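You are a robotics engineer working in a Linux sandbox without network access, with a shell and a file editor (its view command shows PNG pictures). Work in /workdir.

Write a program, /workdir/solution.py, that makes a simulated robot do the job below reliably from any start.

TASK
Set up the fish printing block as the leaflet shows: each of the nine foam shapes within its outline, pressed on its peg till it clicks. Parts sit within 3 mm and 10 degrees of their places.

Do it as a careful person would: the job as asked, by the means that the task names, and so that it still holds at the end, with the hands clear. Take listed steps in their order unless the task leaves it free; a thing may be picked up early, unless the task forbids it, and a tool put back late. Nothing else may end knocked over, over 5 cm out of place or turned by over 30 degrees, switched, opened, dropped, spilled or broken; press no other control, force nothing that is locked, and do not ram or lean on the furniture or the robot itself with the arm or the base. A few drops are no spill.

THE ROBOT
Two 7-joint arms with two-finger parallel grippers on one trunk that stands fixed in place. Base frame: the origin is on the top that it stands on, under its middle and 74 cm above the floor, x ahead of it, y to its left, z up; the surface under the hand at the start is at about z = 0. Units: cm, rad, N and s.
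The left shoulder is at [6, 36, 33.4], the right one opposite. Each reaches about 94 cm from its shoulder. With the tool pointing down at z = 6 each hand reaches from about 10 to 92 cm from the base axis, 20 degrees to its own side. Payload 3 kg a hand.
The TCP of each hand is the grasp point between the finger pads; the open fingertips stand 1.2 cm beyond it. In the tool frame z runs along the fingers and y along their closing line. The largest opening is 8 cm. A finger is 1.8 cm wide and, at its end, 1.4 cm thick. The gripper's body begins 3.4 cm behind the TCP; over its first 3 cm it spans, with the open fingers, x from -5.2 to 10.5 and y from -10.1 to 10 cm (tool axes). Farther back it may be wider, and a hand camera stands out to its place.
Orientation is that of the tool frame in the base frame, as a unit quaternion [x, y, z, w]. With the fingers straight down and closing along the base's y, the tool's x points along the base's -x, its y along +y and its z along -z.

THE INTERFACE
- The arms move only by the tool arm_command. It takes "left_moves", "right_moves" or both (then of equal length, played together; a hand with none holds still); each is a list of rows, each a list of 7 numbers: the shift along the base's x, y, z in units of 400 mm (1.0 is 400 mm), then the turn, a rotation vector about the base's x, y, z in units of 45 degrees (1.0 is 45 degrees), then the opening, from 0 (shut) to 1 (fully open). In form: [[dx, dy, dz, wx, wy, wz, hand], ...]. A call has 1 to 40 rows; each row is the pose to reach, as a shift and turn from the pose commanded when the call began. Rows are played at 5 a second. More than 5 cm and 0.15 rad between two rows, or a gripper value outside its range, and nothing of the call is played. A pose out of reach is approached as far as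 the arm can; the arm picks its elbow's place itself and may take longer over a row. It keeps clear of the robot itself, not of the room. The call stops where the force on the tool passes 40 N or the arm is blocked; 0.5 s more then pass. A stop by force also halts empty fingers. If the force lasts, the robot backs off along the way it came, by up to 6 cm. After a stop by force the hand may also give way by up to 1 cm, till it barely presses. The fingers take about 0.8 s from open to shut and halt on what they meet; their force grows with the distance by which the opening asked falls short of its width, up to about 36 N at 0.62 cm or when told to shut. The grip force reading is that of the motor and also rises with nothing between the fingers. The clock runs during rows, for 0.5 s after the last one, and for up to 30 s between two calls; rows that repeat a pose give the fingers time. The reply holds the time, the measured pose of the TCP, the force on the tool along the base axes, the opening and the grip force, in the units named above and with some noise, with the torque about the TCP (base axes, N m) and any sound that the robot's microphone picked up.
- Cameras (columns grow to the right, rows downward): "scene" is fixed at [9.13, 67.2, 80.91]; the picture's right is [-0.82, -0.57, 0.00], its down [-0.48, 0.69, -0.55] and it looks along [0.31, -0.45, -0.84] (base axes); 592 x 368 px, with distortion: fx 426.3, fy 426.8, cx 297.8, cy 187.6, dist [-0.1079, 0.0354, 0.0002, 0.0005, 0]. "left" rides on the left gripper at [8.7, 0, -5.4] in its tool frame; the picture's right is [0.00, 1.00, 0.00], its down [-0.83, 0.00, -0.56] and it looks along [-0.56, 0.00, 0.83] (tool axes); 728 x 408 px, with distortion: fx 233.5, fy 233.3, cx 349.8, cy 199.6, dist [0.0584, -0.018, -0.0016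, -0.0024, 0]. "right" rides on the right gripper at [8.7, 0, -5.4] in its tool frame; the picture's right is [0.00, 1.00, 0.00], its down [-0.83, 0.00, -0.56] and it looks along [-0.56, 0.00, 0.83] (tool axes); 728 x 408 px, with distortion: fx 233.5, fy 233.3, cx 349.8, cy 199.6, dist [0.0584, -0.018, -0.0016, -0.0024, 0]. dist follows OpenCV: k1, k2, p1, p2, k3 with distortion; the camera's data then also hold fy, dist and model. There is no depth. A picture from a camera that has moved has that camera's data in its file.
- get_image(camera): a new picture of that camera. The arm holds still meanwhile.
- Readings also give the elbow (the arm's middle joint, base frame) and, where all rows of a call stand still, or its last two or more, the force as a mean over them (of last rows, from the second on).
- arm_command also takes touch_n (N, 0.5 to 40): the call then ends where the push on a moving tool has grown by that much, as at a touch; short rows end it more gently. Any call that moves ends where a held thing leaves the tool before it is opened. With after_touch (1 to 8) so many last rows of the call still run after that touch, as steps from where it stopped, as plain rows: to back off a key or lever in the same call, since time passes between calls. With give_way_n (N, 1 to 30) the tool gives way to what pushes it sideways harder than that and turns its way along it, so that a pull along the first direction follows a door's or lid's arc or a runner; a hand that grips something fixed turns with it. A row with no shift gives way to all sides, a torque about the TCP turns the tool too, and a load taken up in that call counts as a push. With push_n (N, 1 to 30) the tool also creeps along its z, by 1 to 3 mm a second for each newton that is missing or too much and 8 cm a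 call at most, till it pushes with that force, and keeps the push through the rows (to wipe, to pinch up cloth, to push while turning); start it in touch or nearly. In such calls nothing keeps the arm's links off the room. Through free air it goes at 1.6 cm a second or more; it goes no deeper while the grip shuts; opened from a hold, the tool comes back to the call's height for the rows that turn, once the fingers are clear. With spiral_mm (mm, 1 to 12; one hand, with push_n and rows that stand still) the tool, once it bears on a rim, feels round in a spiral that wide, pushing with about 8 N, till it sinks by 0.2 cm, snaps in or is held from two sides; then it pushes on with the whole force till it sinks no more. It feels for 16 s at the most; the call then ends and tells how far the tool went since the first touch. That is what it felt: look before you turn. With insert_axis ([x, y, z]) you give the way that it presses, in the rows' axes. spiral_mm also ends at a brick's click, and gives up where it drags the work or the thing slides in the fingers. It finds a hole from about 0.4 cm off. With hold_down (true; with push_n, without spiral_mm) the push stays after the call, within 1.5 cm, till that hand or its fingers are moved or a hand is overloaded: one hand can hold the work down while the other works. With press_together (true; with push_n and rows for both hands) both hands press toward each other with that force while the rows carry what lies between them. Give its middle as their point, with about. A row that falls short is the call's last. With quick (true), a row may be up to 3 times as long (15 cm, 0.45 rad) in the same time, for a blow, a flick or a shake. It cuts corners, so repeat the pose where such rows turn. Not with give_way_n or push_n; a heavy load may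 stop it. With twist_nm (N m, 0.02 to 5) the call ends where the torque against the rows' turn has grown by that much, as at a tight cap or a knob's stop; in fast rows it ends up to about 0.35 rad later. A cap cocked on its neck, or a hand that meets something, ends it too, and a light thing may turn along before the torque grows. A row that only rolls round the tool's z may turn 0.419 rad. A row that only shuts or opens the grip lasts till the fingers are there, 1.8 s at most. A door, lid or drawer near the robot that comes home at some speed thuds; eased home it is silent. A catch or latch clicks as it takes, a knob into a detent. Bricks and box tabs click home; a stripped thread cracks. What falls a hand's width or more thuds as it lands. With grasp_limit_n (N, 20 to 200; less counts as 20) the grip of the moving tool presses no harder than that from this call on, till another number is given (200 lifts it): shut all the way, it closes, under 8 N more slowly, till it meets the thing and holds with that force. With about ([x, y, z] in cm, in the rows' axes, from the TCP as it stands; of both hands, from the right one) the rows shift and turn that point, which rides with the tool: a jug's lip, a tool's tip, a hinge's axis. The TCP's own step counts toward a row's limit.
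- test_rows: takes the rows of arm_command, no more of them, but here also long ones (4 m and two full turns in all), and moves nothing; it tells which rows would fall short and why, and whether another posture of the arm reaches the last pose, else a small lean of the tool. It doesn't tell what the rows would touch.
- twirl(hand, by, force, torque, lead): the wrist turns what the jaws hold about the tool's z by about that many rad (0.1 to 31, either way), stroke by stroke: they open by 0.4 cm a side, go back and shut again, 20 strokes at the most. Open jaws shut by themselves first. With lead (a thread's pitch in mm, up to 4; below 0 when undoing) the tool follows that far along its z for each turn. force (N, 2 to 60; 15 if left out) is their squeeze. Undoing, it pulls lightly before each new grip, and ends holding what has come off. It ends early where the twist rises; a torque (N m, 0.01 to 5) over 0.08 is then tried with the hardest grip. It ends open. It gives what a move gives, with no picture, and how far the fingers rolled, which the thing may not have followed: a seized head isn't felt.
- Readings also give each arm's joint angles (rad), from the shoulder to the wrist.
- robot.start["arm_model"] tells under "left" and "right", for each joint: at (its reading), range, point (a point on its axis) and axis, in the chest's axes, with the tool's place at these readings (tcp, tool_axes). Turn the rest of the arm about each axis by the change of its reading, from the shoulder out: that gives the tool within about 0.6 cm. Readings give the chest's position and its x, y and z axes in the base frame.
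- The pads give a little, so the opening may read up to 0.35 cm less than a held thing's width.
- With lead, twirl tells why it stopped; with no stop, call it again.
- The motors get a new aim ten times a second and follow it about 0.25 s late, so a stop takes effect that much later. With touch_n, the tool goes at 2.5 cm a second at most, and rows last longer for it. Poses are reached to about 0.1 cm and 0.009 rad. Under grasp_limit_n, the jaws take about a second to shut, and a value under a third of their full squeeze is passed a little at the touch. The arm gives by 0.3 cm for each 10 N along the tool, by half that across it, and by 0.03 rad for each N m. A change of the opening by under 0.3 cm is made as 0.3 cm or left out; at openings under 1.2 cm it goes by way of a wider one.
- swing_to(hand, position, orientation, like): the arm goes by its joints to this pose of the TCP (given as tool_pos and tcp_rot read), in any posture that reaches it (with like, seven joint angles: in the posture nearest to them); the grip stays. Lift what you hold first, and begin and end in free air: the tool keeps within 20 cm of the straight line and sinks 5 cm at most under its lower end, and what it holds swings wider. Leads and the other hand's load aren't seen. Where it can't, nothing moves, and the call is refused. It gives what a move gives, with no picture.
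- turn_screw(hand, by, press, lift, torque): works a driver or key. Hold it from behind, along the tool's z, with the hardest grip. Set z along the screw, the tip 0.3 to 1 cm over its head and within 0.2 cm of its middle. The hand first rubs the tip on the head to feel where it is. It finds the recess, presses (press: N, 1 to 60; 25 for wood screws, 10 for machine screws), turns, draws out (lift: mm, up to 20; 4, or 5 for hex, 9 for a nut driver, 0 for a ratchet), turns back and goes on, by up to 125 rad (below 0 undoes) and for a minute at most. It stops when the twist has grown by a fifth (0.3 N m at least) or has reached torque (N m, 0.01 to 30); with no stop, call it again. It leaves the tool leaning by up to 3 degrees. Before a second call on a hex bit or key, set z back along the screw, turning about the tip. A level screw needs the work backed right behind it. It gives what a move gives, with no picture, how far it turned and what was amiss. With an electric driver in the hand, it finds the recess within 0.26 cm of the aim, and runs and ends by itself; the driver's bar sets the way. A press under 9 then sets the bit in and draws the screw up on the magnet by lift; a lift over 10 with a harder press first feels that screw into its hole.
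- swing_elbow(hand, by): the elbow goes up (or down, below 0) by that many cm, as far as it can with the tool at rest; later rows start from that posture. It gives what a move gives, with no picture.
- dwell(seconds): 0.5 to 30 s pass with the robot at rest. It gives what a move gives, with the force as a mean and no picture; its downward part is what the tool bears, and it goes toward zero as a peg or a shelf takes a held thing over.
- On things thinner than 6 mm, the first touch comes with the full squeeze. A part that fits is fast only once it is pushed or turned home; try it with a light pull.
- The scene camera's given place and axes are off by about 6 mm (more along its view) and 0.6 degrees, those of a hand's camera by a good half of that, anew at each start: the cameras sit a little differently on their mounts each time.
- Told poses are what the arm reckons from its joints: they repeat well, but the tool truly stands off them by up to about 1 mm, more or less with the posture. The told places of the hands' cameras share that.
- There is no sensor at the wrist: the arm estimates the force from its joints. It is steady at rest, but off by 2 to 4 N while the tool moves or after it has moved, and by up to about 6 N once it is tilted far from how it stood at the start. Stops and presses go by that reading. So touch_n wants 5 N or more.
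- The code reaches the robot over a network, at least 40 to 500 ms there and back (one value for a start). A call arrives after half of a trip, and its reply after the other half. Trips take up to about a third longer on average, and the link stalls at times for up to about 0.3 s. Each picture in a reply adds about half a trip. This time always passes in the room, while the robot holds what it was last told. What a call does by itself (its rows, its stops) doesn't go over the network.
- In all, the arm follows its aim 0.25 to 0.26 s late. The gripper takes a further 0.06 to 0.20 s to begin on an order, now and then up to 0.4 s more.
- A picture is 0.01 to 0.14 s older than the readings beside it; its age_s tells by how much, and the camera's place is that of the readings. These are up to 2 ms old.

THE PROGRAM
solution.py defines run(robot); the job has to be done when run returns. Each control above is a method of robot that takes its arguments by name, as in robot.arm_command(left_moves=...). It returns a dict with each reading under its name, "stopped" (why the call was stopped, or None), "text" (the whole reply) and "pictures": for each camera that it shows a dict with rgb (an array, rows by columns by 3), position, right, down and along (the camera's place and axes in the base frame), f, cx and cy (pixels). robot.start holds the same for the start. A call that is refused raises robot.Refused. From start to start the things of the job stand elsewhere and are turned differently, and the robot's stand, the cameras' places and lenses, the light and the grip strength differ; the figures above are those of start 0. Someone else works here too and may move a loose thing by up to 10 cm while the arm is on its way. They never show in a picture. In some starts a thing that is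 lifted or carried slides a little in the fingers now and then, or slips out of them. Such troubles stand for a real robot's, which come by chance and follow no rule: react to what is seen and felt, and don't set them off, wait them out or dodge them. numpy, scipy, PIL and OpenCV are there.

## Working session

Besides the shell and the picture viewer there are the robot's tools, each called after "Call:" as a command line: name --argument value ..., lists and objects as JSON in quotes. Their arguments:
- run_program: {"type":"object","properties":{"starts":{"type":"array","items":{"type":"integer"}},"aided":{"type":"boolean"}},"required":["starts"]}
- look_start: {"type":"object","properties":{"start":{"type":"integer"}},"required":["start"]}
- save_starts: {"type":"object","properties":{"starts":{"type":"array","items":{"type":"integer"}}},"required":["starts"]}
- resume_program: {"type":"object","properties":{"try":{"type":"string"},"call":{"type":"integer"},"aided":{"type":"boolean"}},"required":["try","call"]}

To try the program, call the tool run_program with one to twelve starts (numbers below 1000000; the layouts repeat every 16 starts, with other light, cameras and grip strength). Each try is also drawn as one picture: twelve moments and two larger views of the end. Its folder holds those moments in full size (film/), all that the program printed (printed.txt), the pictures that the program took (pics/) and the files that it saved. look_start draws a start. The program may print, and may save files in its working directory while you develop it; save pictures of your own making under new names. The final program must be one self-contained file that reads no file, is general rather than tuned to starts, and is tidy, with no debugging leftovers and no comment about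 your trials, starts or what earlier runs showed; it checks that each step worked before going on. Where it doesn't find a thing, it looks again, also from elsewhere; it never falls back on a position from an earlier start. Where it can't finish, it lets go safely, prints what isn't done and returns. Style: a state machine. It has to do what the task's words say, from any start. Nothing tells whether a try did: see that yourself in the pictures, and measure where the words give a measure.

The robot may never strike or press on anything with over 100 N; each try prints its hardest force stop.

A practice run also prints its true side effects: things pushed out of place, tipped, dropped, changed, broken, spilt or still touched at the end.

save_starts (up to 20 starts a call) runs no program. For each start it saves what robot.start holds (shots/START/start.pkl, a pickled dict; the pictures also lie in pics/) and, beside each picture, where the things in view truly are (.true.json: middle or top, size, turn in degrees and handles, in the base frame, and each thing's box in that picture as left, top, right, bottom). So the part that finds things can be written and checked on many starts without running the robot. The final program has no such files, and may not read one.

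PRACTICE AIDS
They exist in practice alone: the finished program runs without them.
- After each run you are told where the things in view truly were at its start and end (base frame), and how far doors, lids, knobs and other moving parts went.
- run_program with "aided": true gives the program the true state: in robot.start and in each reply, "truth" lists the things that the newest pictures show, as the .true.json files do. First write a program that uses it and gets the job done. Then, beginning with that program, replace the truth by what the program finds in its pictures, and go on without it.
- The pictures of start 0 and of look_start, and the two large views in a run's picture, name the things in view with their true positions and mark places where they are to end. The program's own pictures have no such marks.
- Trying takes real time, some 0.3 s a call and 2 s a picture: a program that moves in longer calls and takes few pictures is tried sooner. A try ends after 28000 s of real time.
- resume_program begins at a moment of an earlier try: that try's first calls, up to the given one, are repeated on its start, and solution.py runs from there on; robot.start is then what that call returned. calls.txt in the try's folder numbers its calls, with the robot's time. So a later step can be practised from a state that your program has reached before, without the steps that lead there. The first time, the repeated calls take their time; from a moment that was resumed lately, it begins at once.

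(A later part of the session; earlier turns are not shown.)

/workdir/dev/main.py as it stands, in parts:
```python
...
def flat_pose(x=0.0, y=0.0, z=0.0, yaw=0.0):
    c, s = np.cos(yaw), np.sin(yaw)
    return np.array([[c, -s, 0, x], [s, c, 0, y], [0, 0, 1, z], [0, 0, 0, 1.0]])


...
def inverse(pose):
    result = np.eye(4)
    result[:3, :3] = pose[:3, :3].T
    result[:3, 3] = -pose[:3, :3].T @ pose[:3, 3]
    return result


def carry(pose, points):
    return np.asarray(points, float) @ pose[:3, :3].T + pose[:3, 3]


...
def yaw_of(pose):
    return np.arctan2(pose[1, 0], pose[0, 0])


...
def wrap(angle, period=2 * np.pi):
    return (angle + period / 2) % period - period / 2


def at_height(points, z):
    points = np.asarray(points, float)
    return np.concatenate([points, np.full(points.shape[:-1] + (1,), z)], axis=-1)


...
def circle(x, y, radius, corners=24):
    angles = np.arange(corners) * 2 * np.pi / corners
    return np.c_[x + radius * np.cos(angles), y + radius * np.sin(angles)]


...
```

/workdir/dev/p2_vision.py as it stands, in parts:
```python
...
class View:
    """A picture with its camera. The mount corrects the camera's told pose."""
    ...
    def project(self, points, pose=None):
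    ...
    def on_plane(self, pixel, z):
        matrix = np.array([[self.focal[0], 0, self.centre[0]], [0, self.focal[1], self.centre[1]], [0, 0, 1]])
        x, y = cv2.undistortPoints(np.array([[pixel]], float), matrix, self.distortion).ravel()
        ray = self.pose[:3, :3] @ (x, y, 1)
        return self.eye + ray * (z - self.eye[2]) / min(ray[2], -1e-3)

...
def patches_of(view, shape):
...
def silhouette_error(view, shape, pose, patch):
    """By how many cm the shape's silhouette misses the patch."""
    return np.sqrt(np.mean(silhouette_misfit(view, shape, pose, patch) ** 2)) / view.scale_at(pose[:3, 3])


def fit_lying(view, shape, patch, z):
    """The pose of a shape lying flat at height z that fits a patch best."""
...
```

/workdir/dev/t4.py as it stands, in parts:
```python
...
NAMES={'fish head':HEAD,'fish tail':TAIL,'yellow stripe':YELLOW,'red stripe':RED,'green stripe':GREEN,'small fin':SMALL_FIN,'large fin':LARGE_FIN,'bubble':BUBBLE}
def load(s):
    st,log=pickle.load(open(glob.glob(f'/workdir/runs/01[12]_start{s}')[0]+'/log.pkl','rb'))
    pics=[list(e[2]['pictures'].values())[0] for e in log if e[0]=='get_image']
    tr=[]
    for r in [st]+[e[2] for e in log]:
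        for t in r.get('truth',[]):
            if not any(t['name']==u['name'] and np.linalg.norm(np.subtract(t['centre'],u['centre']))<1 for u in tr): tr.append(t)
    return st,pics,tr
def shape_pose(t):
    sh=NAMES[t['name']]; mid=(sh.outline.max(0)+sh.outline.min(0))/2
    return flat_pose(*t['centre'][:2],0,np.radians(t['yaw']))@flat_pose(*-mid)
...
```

View /workdir/pics/a.png

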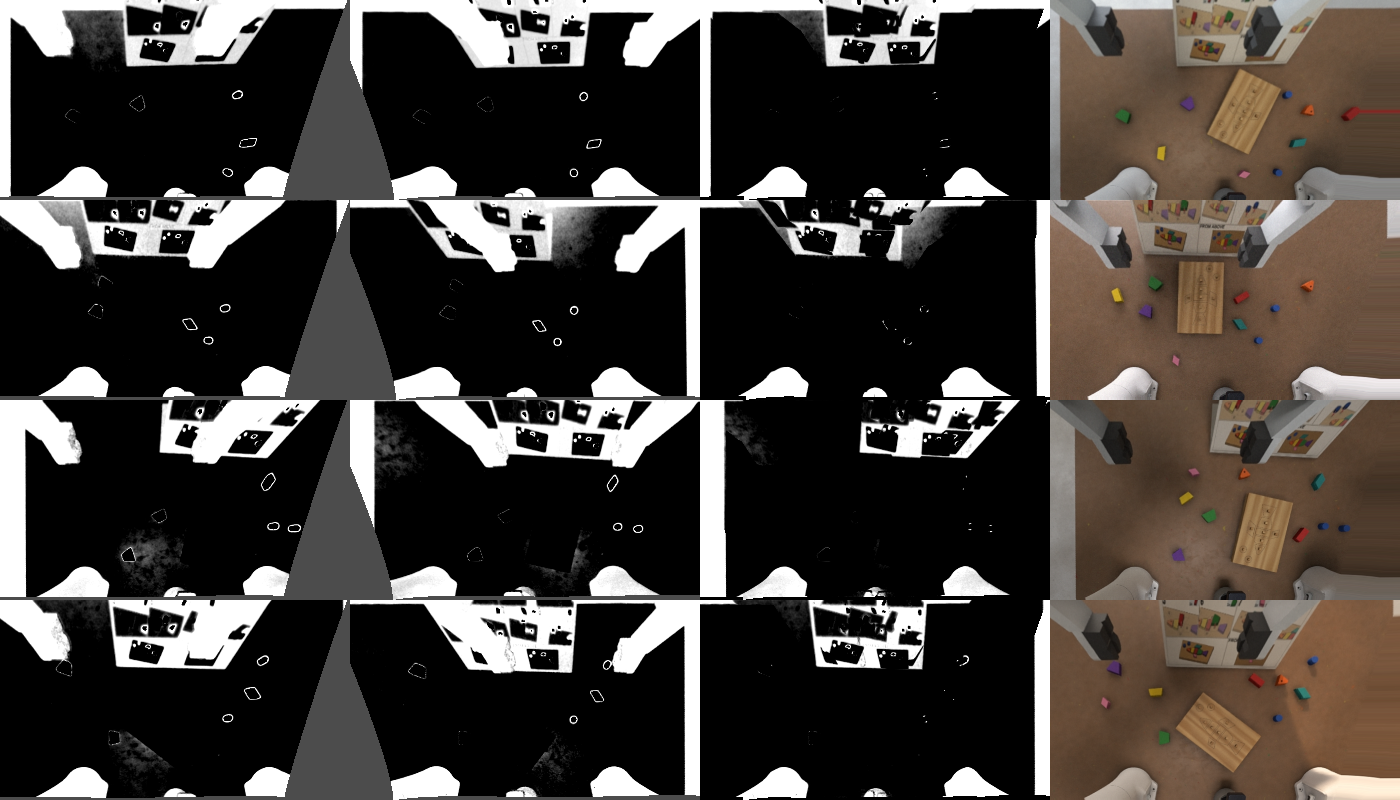

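```bash
cd /workdir/dev; cat > t6.py <<'E'
from t4 import *
import json
ims=[]
for s in (0,3,7,9):
    st=pickle.load(open(f'/workdir/shots/{s}/start.pkl','rb')); p=st['pictures']['scene']; v=View(p,table_tint=(0,0))
    L=[t for t in json.load(open(f'/workdir/shots/{s}/pics/000_scene.true.json'))['things'] if 'leaflet' in t['name']][0]
    LT=flat_pose(*L['centre'][:2],0,np.radians(L['yaw']+90))@flat_pose(-19.3/2)
    im=cv2.resize(p['rgb'][:,:,::-1],None,fx=3,fy=3,interpolation=cv2.INTER_CUBIC)
    for y in (-21,21):
        pts=v.project(carry(LT,[(0,y,0),(9.65,y,26.5),(19.3,y,0)]))*3+1
        cv2.polylines(im,[np.int32(pts)],True,(0,255,0),1)
    c=v.project(LT[:3,3]+[8,0,12])*3
    ims.append(cv2.getRectSubPix(im,(640,560),tuple(c)))
cv2.imwrite('/workdir/pics/a.png',np.vstack([np.hstack(ims[:2]),np.hstack(ims[2:])]))
E
python t6.py; cat > t7.py <<'E'
from t4 import *
for s in range(16,32):
    st,pics,tr=load(s); vs=[View(p) for p in pics]; out=[]; false=[]
    L=[t for t in tr if 'leaflet' in t['name']][0]; LT=flat_pose(*L['centre'][:2],0,np.radians(L['yaw']+90))@flat_pose(-19.3/2)
    t0=time.time()
    for sh in SHAPES:
        tp=[shape_pose(t) for t in tr if NAMES.get(t['name']) is sh]; res=[[] for _ in tp]
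        for v in vs:
            for p in patches_of(v,sh):
                c=carry(inverse(LT),v.on_plane(p.middle,0.85))
                if c[0]>0 and abs(c[1])<21+c[0] or not p.whole: continue
                T=fit_lying(v,sh,p,0.); e=silhouette_error(v,sh,T,p)
                d=[np.linalg.norm((T-P)[:2,3]) for P in tp]; k=np.argmin(d)
                if d[k]<2.5: res[k].append((e,d[k],abs(np.degrees(wrap(yaw_of(T)-yaw_of(tp[k]),sh.period or 1e-9)))))
                elif e<0.6: false.append((sh.name[:5],round(e,2),T[:2,3].round().tolist()))
        for r in res:
            r.sort(); out.append('%s %d:%.2f/%.1f/%d'%(sh.name[:3],len(r),*r[0]) if r else sh.name[:3]+' MISS')
    print(s,' '.join(out),'%.1fs'%(time.time()-t0),'\n     ',false)
E
python t7.py | sed 's/np.float64//g'
```

```text
16 hea 4:0.20/0.8/2 tai 4:0.29/0.8/0 yel 4:0.35/0.3/1 red 4:0.24/0.8/1 gre 4:0.23/1.0/1 sma 4:0.06/0.9/1 lar 4:0.43/0.4/3 bub 3:0.25/1.0/0 bub 4:0.18/0.3/0 0.1s 
      []
17 hea 4:0.25/1.2/0 tai 4:0.28/0.8/1 yel 4:0.30/0.7/1 red 4:0.19/1.4/0 gre 4:0.22/0.7/1 sma 4:0.12/0.8/0 lar 4:0.28/1.7/0 bub 4:0.19/0.9/0 bub 4:0.15/0.2/0 0.1s 
      []
18 hea 4:0.29/1.2/1 tai 4:0.34/0.5/1 yel 4:0.26/0.7/0 red 4:0.18/1.3/2 gre 4:0.23/1.1/2 sma 4:0.18/0.6/0 lar 4:0.27/1.4/1 bub 4:0.19/1.0/0 bub 4:0.18/0.3/0 0.1s 
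      []
19 hea 4:0.22/0.5/0 tai 4:0.34/0.5/0 yel 4:0.28/0.5/1 red 4:0.25/0.7/1 gre 4:0.25/0.6/2 sma 4:0.22/0.2/3 lar 4:0.37/0.3/2 bub 4:0.19/0.5/0 bub 4:0.20/0.8/0 0.1s 
      []
20 hea 4:0.27/0.4/1 tai 3:0.46/0.7/0 yel 4:0.30/0.8/1 red 3:0.26/0.5/1 gre 4:0.24/0.8/0 sma 4:0.22/0.2/2 lar 4:0.39/0.4/0 bub 4:0.16/0.4/0 bub 4:0.20/0.4/0 0.1s 
      []
21 hea 4:0.20/0.5/0 tai 4:0.30/0.4/1 yel 4:0.31/0.6/1 red 4:0.18/0.4/0 gre 4:0.20/0.2/0 sma 4:0.08/0.2/0 lar 4:0.29/0.6/3 bub 4:0.11/0.3/0 bub 4:0.18/0.7/0 0.1s 
      []
22 hea 4:0.25/0.4/1 tai 4:0.30/0.6/1 yel 4:0.32/0.3/0 red 3:0.20/0.2/0 gre 3:0.26/0.1/1 sma 4:0.18/0.4/1 lar 4:0.52/0.4/1 bub 4:0.21/0.6/0 bub 4:0.22/0.5/0 0.1s 
      []
23 hea 4:0.29/0.9/0 tai 4:0.36/0.5/0 yel 4:0.40/1.5/1 red 4:0.24/0.7/1 gre 4:0.17/0.3/0 sma 4:0.18/0.4/0 lar 4:0.35/0.7/5 bub 3:0.26/0.6/0 bub 2:0.28/1.2/0 0.1s 
      []
24 hea 4:0.26/0.6/0 tai 4:0.35/0.0/0 yel 4:0.30/0.4/0 red 4:0.19/0.1/0 gre 4:0.24/0.2/1 sma 4:0.12/0.5/1 lar 3:0.46/0.1/6 bub 3:0.26/0.5/0 bub 4:0.18/0.5/0 0.1s 
      []
25 hea 3:0.28/0.6/118 tai 4:0.32/0.2/0 yel 4:0.36/0.4/4 red 4:0.22/0.8/1 gre 4:0.26/0.5/0 sma 3:0.10/0.5/2 lar 4:0.31/1.1/2 bub 4:0.23/0.7/0 bub 4:0.21/0.7/0 0.1s 
      []
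26 hea 4:0.26/1.5/2 tai 4:0.33/0.4/1 yel 4:0.32/0.3/5 red 2:0.22/0.8/2 gre 4:0.22/0.6/1 sma 4:0.13/0.8/2 lar 4:0.35/1.5/2 bub 4:0.20/0.4/0 bub 4:0.20/0.5/0 0.1s 
      []
27 hea 3:0.23/0.6/2 tai 4:0.33/1.1/0 yel 4:0.33/0.6/3 red 4:0.19/0.4/0 gre 4:0.26/0.8/0 sma 4:0.14/0.5/0 lar 3:0.35/1.3/0 bub 4:0.21/0.5/0 bub 4:0.21/0.4/0 0.1s 
      []
28 hea 4:0.28/0.4/1 tai 4:0.32/0.4/0 yel 4:0.25/0.3/2 red 4:0.18/0.3/1 gre 4:0.26/0.6/3 sma 4:0.14/0.5/0 lar 4:0.34/0.2/1 bub 3:0.18/0.3/0 bub 4:0.14/0.3/0 0.1s 
      []
29 hea 4:0.23/1.3/0 tai 3:0.40/0.7/2 yel 4:0.21/0.4/0 red 4:0.22/1.0/1 gre 4:0.15/0.0/1 sma 4:0.13/0.6/3 lar 4:0.34/0.6/1 bub 4:0.22/1.9/0 bub 4:0.19/0.4/0 0.1s 
      []
30 hea 4:0.38/1.0/1 tai 4:0.32/0.1/1 yel 4:0.30/0.2/3 red 4:0.26/0.1/0 gre 4:0.25/0.1/2 sma 4:0.13/0.9/0 lar 4:0.45/0.2/4 bub 4:0.20/0.3/0 bub 4:0.21/0.2/0 0.1s 
      []
31 hea 4:0.31/0.2/0 tai 4:0.32/0.2/1 yel 4:0.27/0.4/2 red 4:0.21/0.7/1 gre 4:0.21/0.7/0 sma 4:0.09/0.6/1 lar 4:0.38/0.5/4 bub 4:0.19/0.3/0 bub 3:0.23/0.5/0 0.2s 
      []
```

View /workdir/pics/a.png

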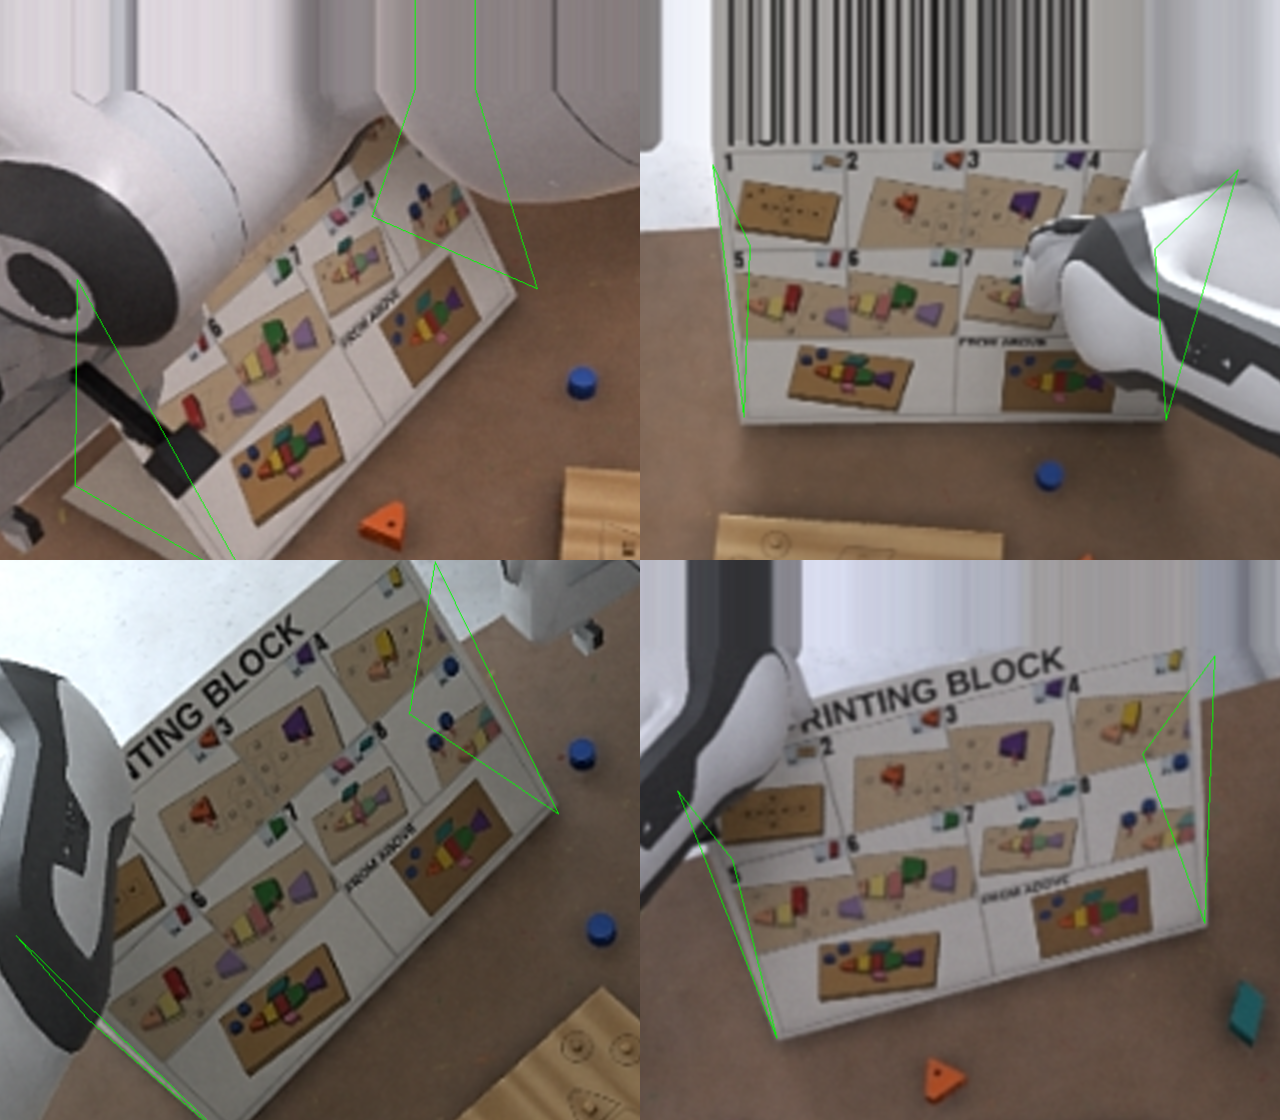

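```bash
cd /workdir/dev; cat > t6.py <<'E'
from t4 import *
import json
ims=[]
for s,k in ((20,0),(30,2),(25,0),(23,2)):
    st,pics,tr=load(s); p=pics[k]; v=View(p)
    L=[t for t in tr if 'leaflet' in t['name']][0]
    LT=flat_pose(*L['centre'][:2],0,np.radians(L['yaw']+90))@flat_pose(-19.3/2)
    im=cv2.resize(p['rgb'][:,:,::-1],None,fx=3,fy=3,interpolation=cv2.INTER_CUBIC)
    for y in (-21,21):
      for lean,col in ((20,(0,255,0)),(25,(0,255,255)),(30,(0,0,255)),(35,(255,0,0))):
        pts=v.project(carry(LT,[(z*np.tan(np.radians(lean)),y,z) for z in np.linspace(0,26.5,8)]))*3+1
        cv2.polylines(im,[np.int32(pts)],False,col,1)
    c=v.project(LT[:3,3]+[2,0,6])*3
    ims.append(cv2.rotate(cv2.getRectSubPix(im,(900,440),tuple(c)),cv2.ROTATE_180))
cv2.imwrite('/workdir/pics/a.png',np.vstack([np.hstack(ims[:2]),np.hstack(ims[2:])]))
E
python t6.py
```

```text
(no output)
```

View /workdir/pics/a.png

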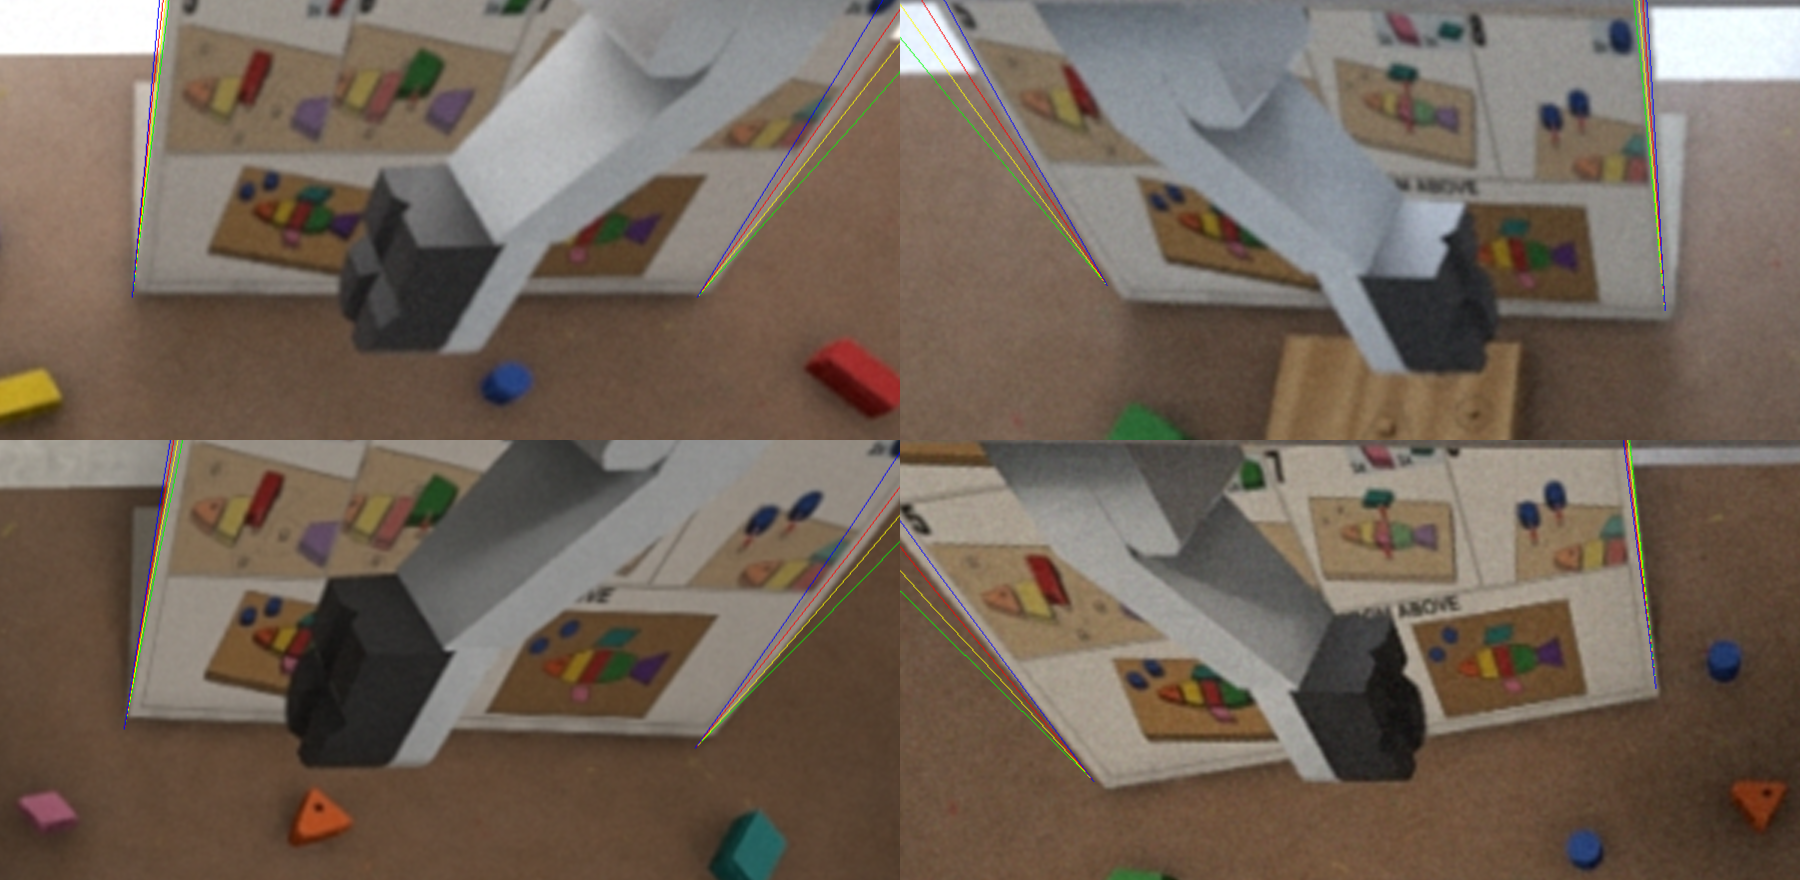

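```bash
cd /workdir/dev; cat > t6.py <<'E'
from t4 import *
st,pics,tr=load(19)
for k in ('point','axis','at','range','tcp','tool_axes'): print(k,np.array(st['arm_model']['left'][k]).round(2).tolist())
ims=[]
def draw(p,table=None):
    v=View(p,table_tint=(0,0)); im=cv2.resize(p['rgb'][:,:,::-1],None,fx=2,fy=2,interpolation=cv2.INTER_CUBIC)
    im=cv2.convertScaleAbs(im,alpha=1.5)
    for z in (0,10,20):
        cv2.polylines(im,[np.int32(v.project(at_height(circle(0,0,5),z))*2)],True,(0,255,0),1)
    for y in (-36,36): cv2.polylines(im,[np.int32(v.project(at_height(circle(6,y,9),0))*2)],True,(0,255,255),1)
    return im
a=draw(pics[3]); ims.append(cv2.rotate(a[:420],cv2.ROTATE_180))
for s in (3,9):
    st=pickle.load(open(f'/workdir/shots/{s}/start.pkl','rb')); b=draw(st['pictures']['scene']); ims.append(cv2.resize(b,(728,452)))
cv2.imwrite('/workdir/pics/a.png',np.vstack([ims[0],np.hstack(ims[1:])]))
E
python t6.py; ls ../runs/010_start2/film
```

```text
point [[6.0, 36.0, 0.0], [6.0, 36.0, 0.0], [2.19, 37.19, 31.35], [9.62, 33.77, 32.38], [43.04, 18.71, 18.28], [43.04, 18.71, 18.28], [51.09, 15.13, 7.58]]
axis [[0.0, 0.0, -1.0], [0.3, 0.95, 0.0], [0.12, -0.04, -0.99], [0.42, 0.91, 0.02], [-0.76, 0.34, 0.55], [0.41, 0.91, 0.0], [-0.0, 0.0, 1.0]]
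at [0.3, -0.13, 0.13, 2.28, 0.02, 0.99, 0.42]
range [[-2.86, 2.86], [-1.73, 1.73], [-2.86, 2.86], [0.1, 3.04], [-2.86, 2.86], [-0.58, 3.12], [-3.65, 2.08]]
tcp [51.1, 15.13, -2.42]
tool_axes [[-1.0, -0.0, -0.0], [-0.0, 1.0, -0.0], [0.0, -0.0, -1.0]]
00_0s.png
01_17s.png
02_27s.png
03_45s.png
04_55s.png
05_80s.png
06_90s.png
07_107s.png
08_123s.png
09_146s.png
10_164s.png
11_186s.png
```

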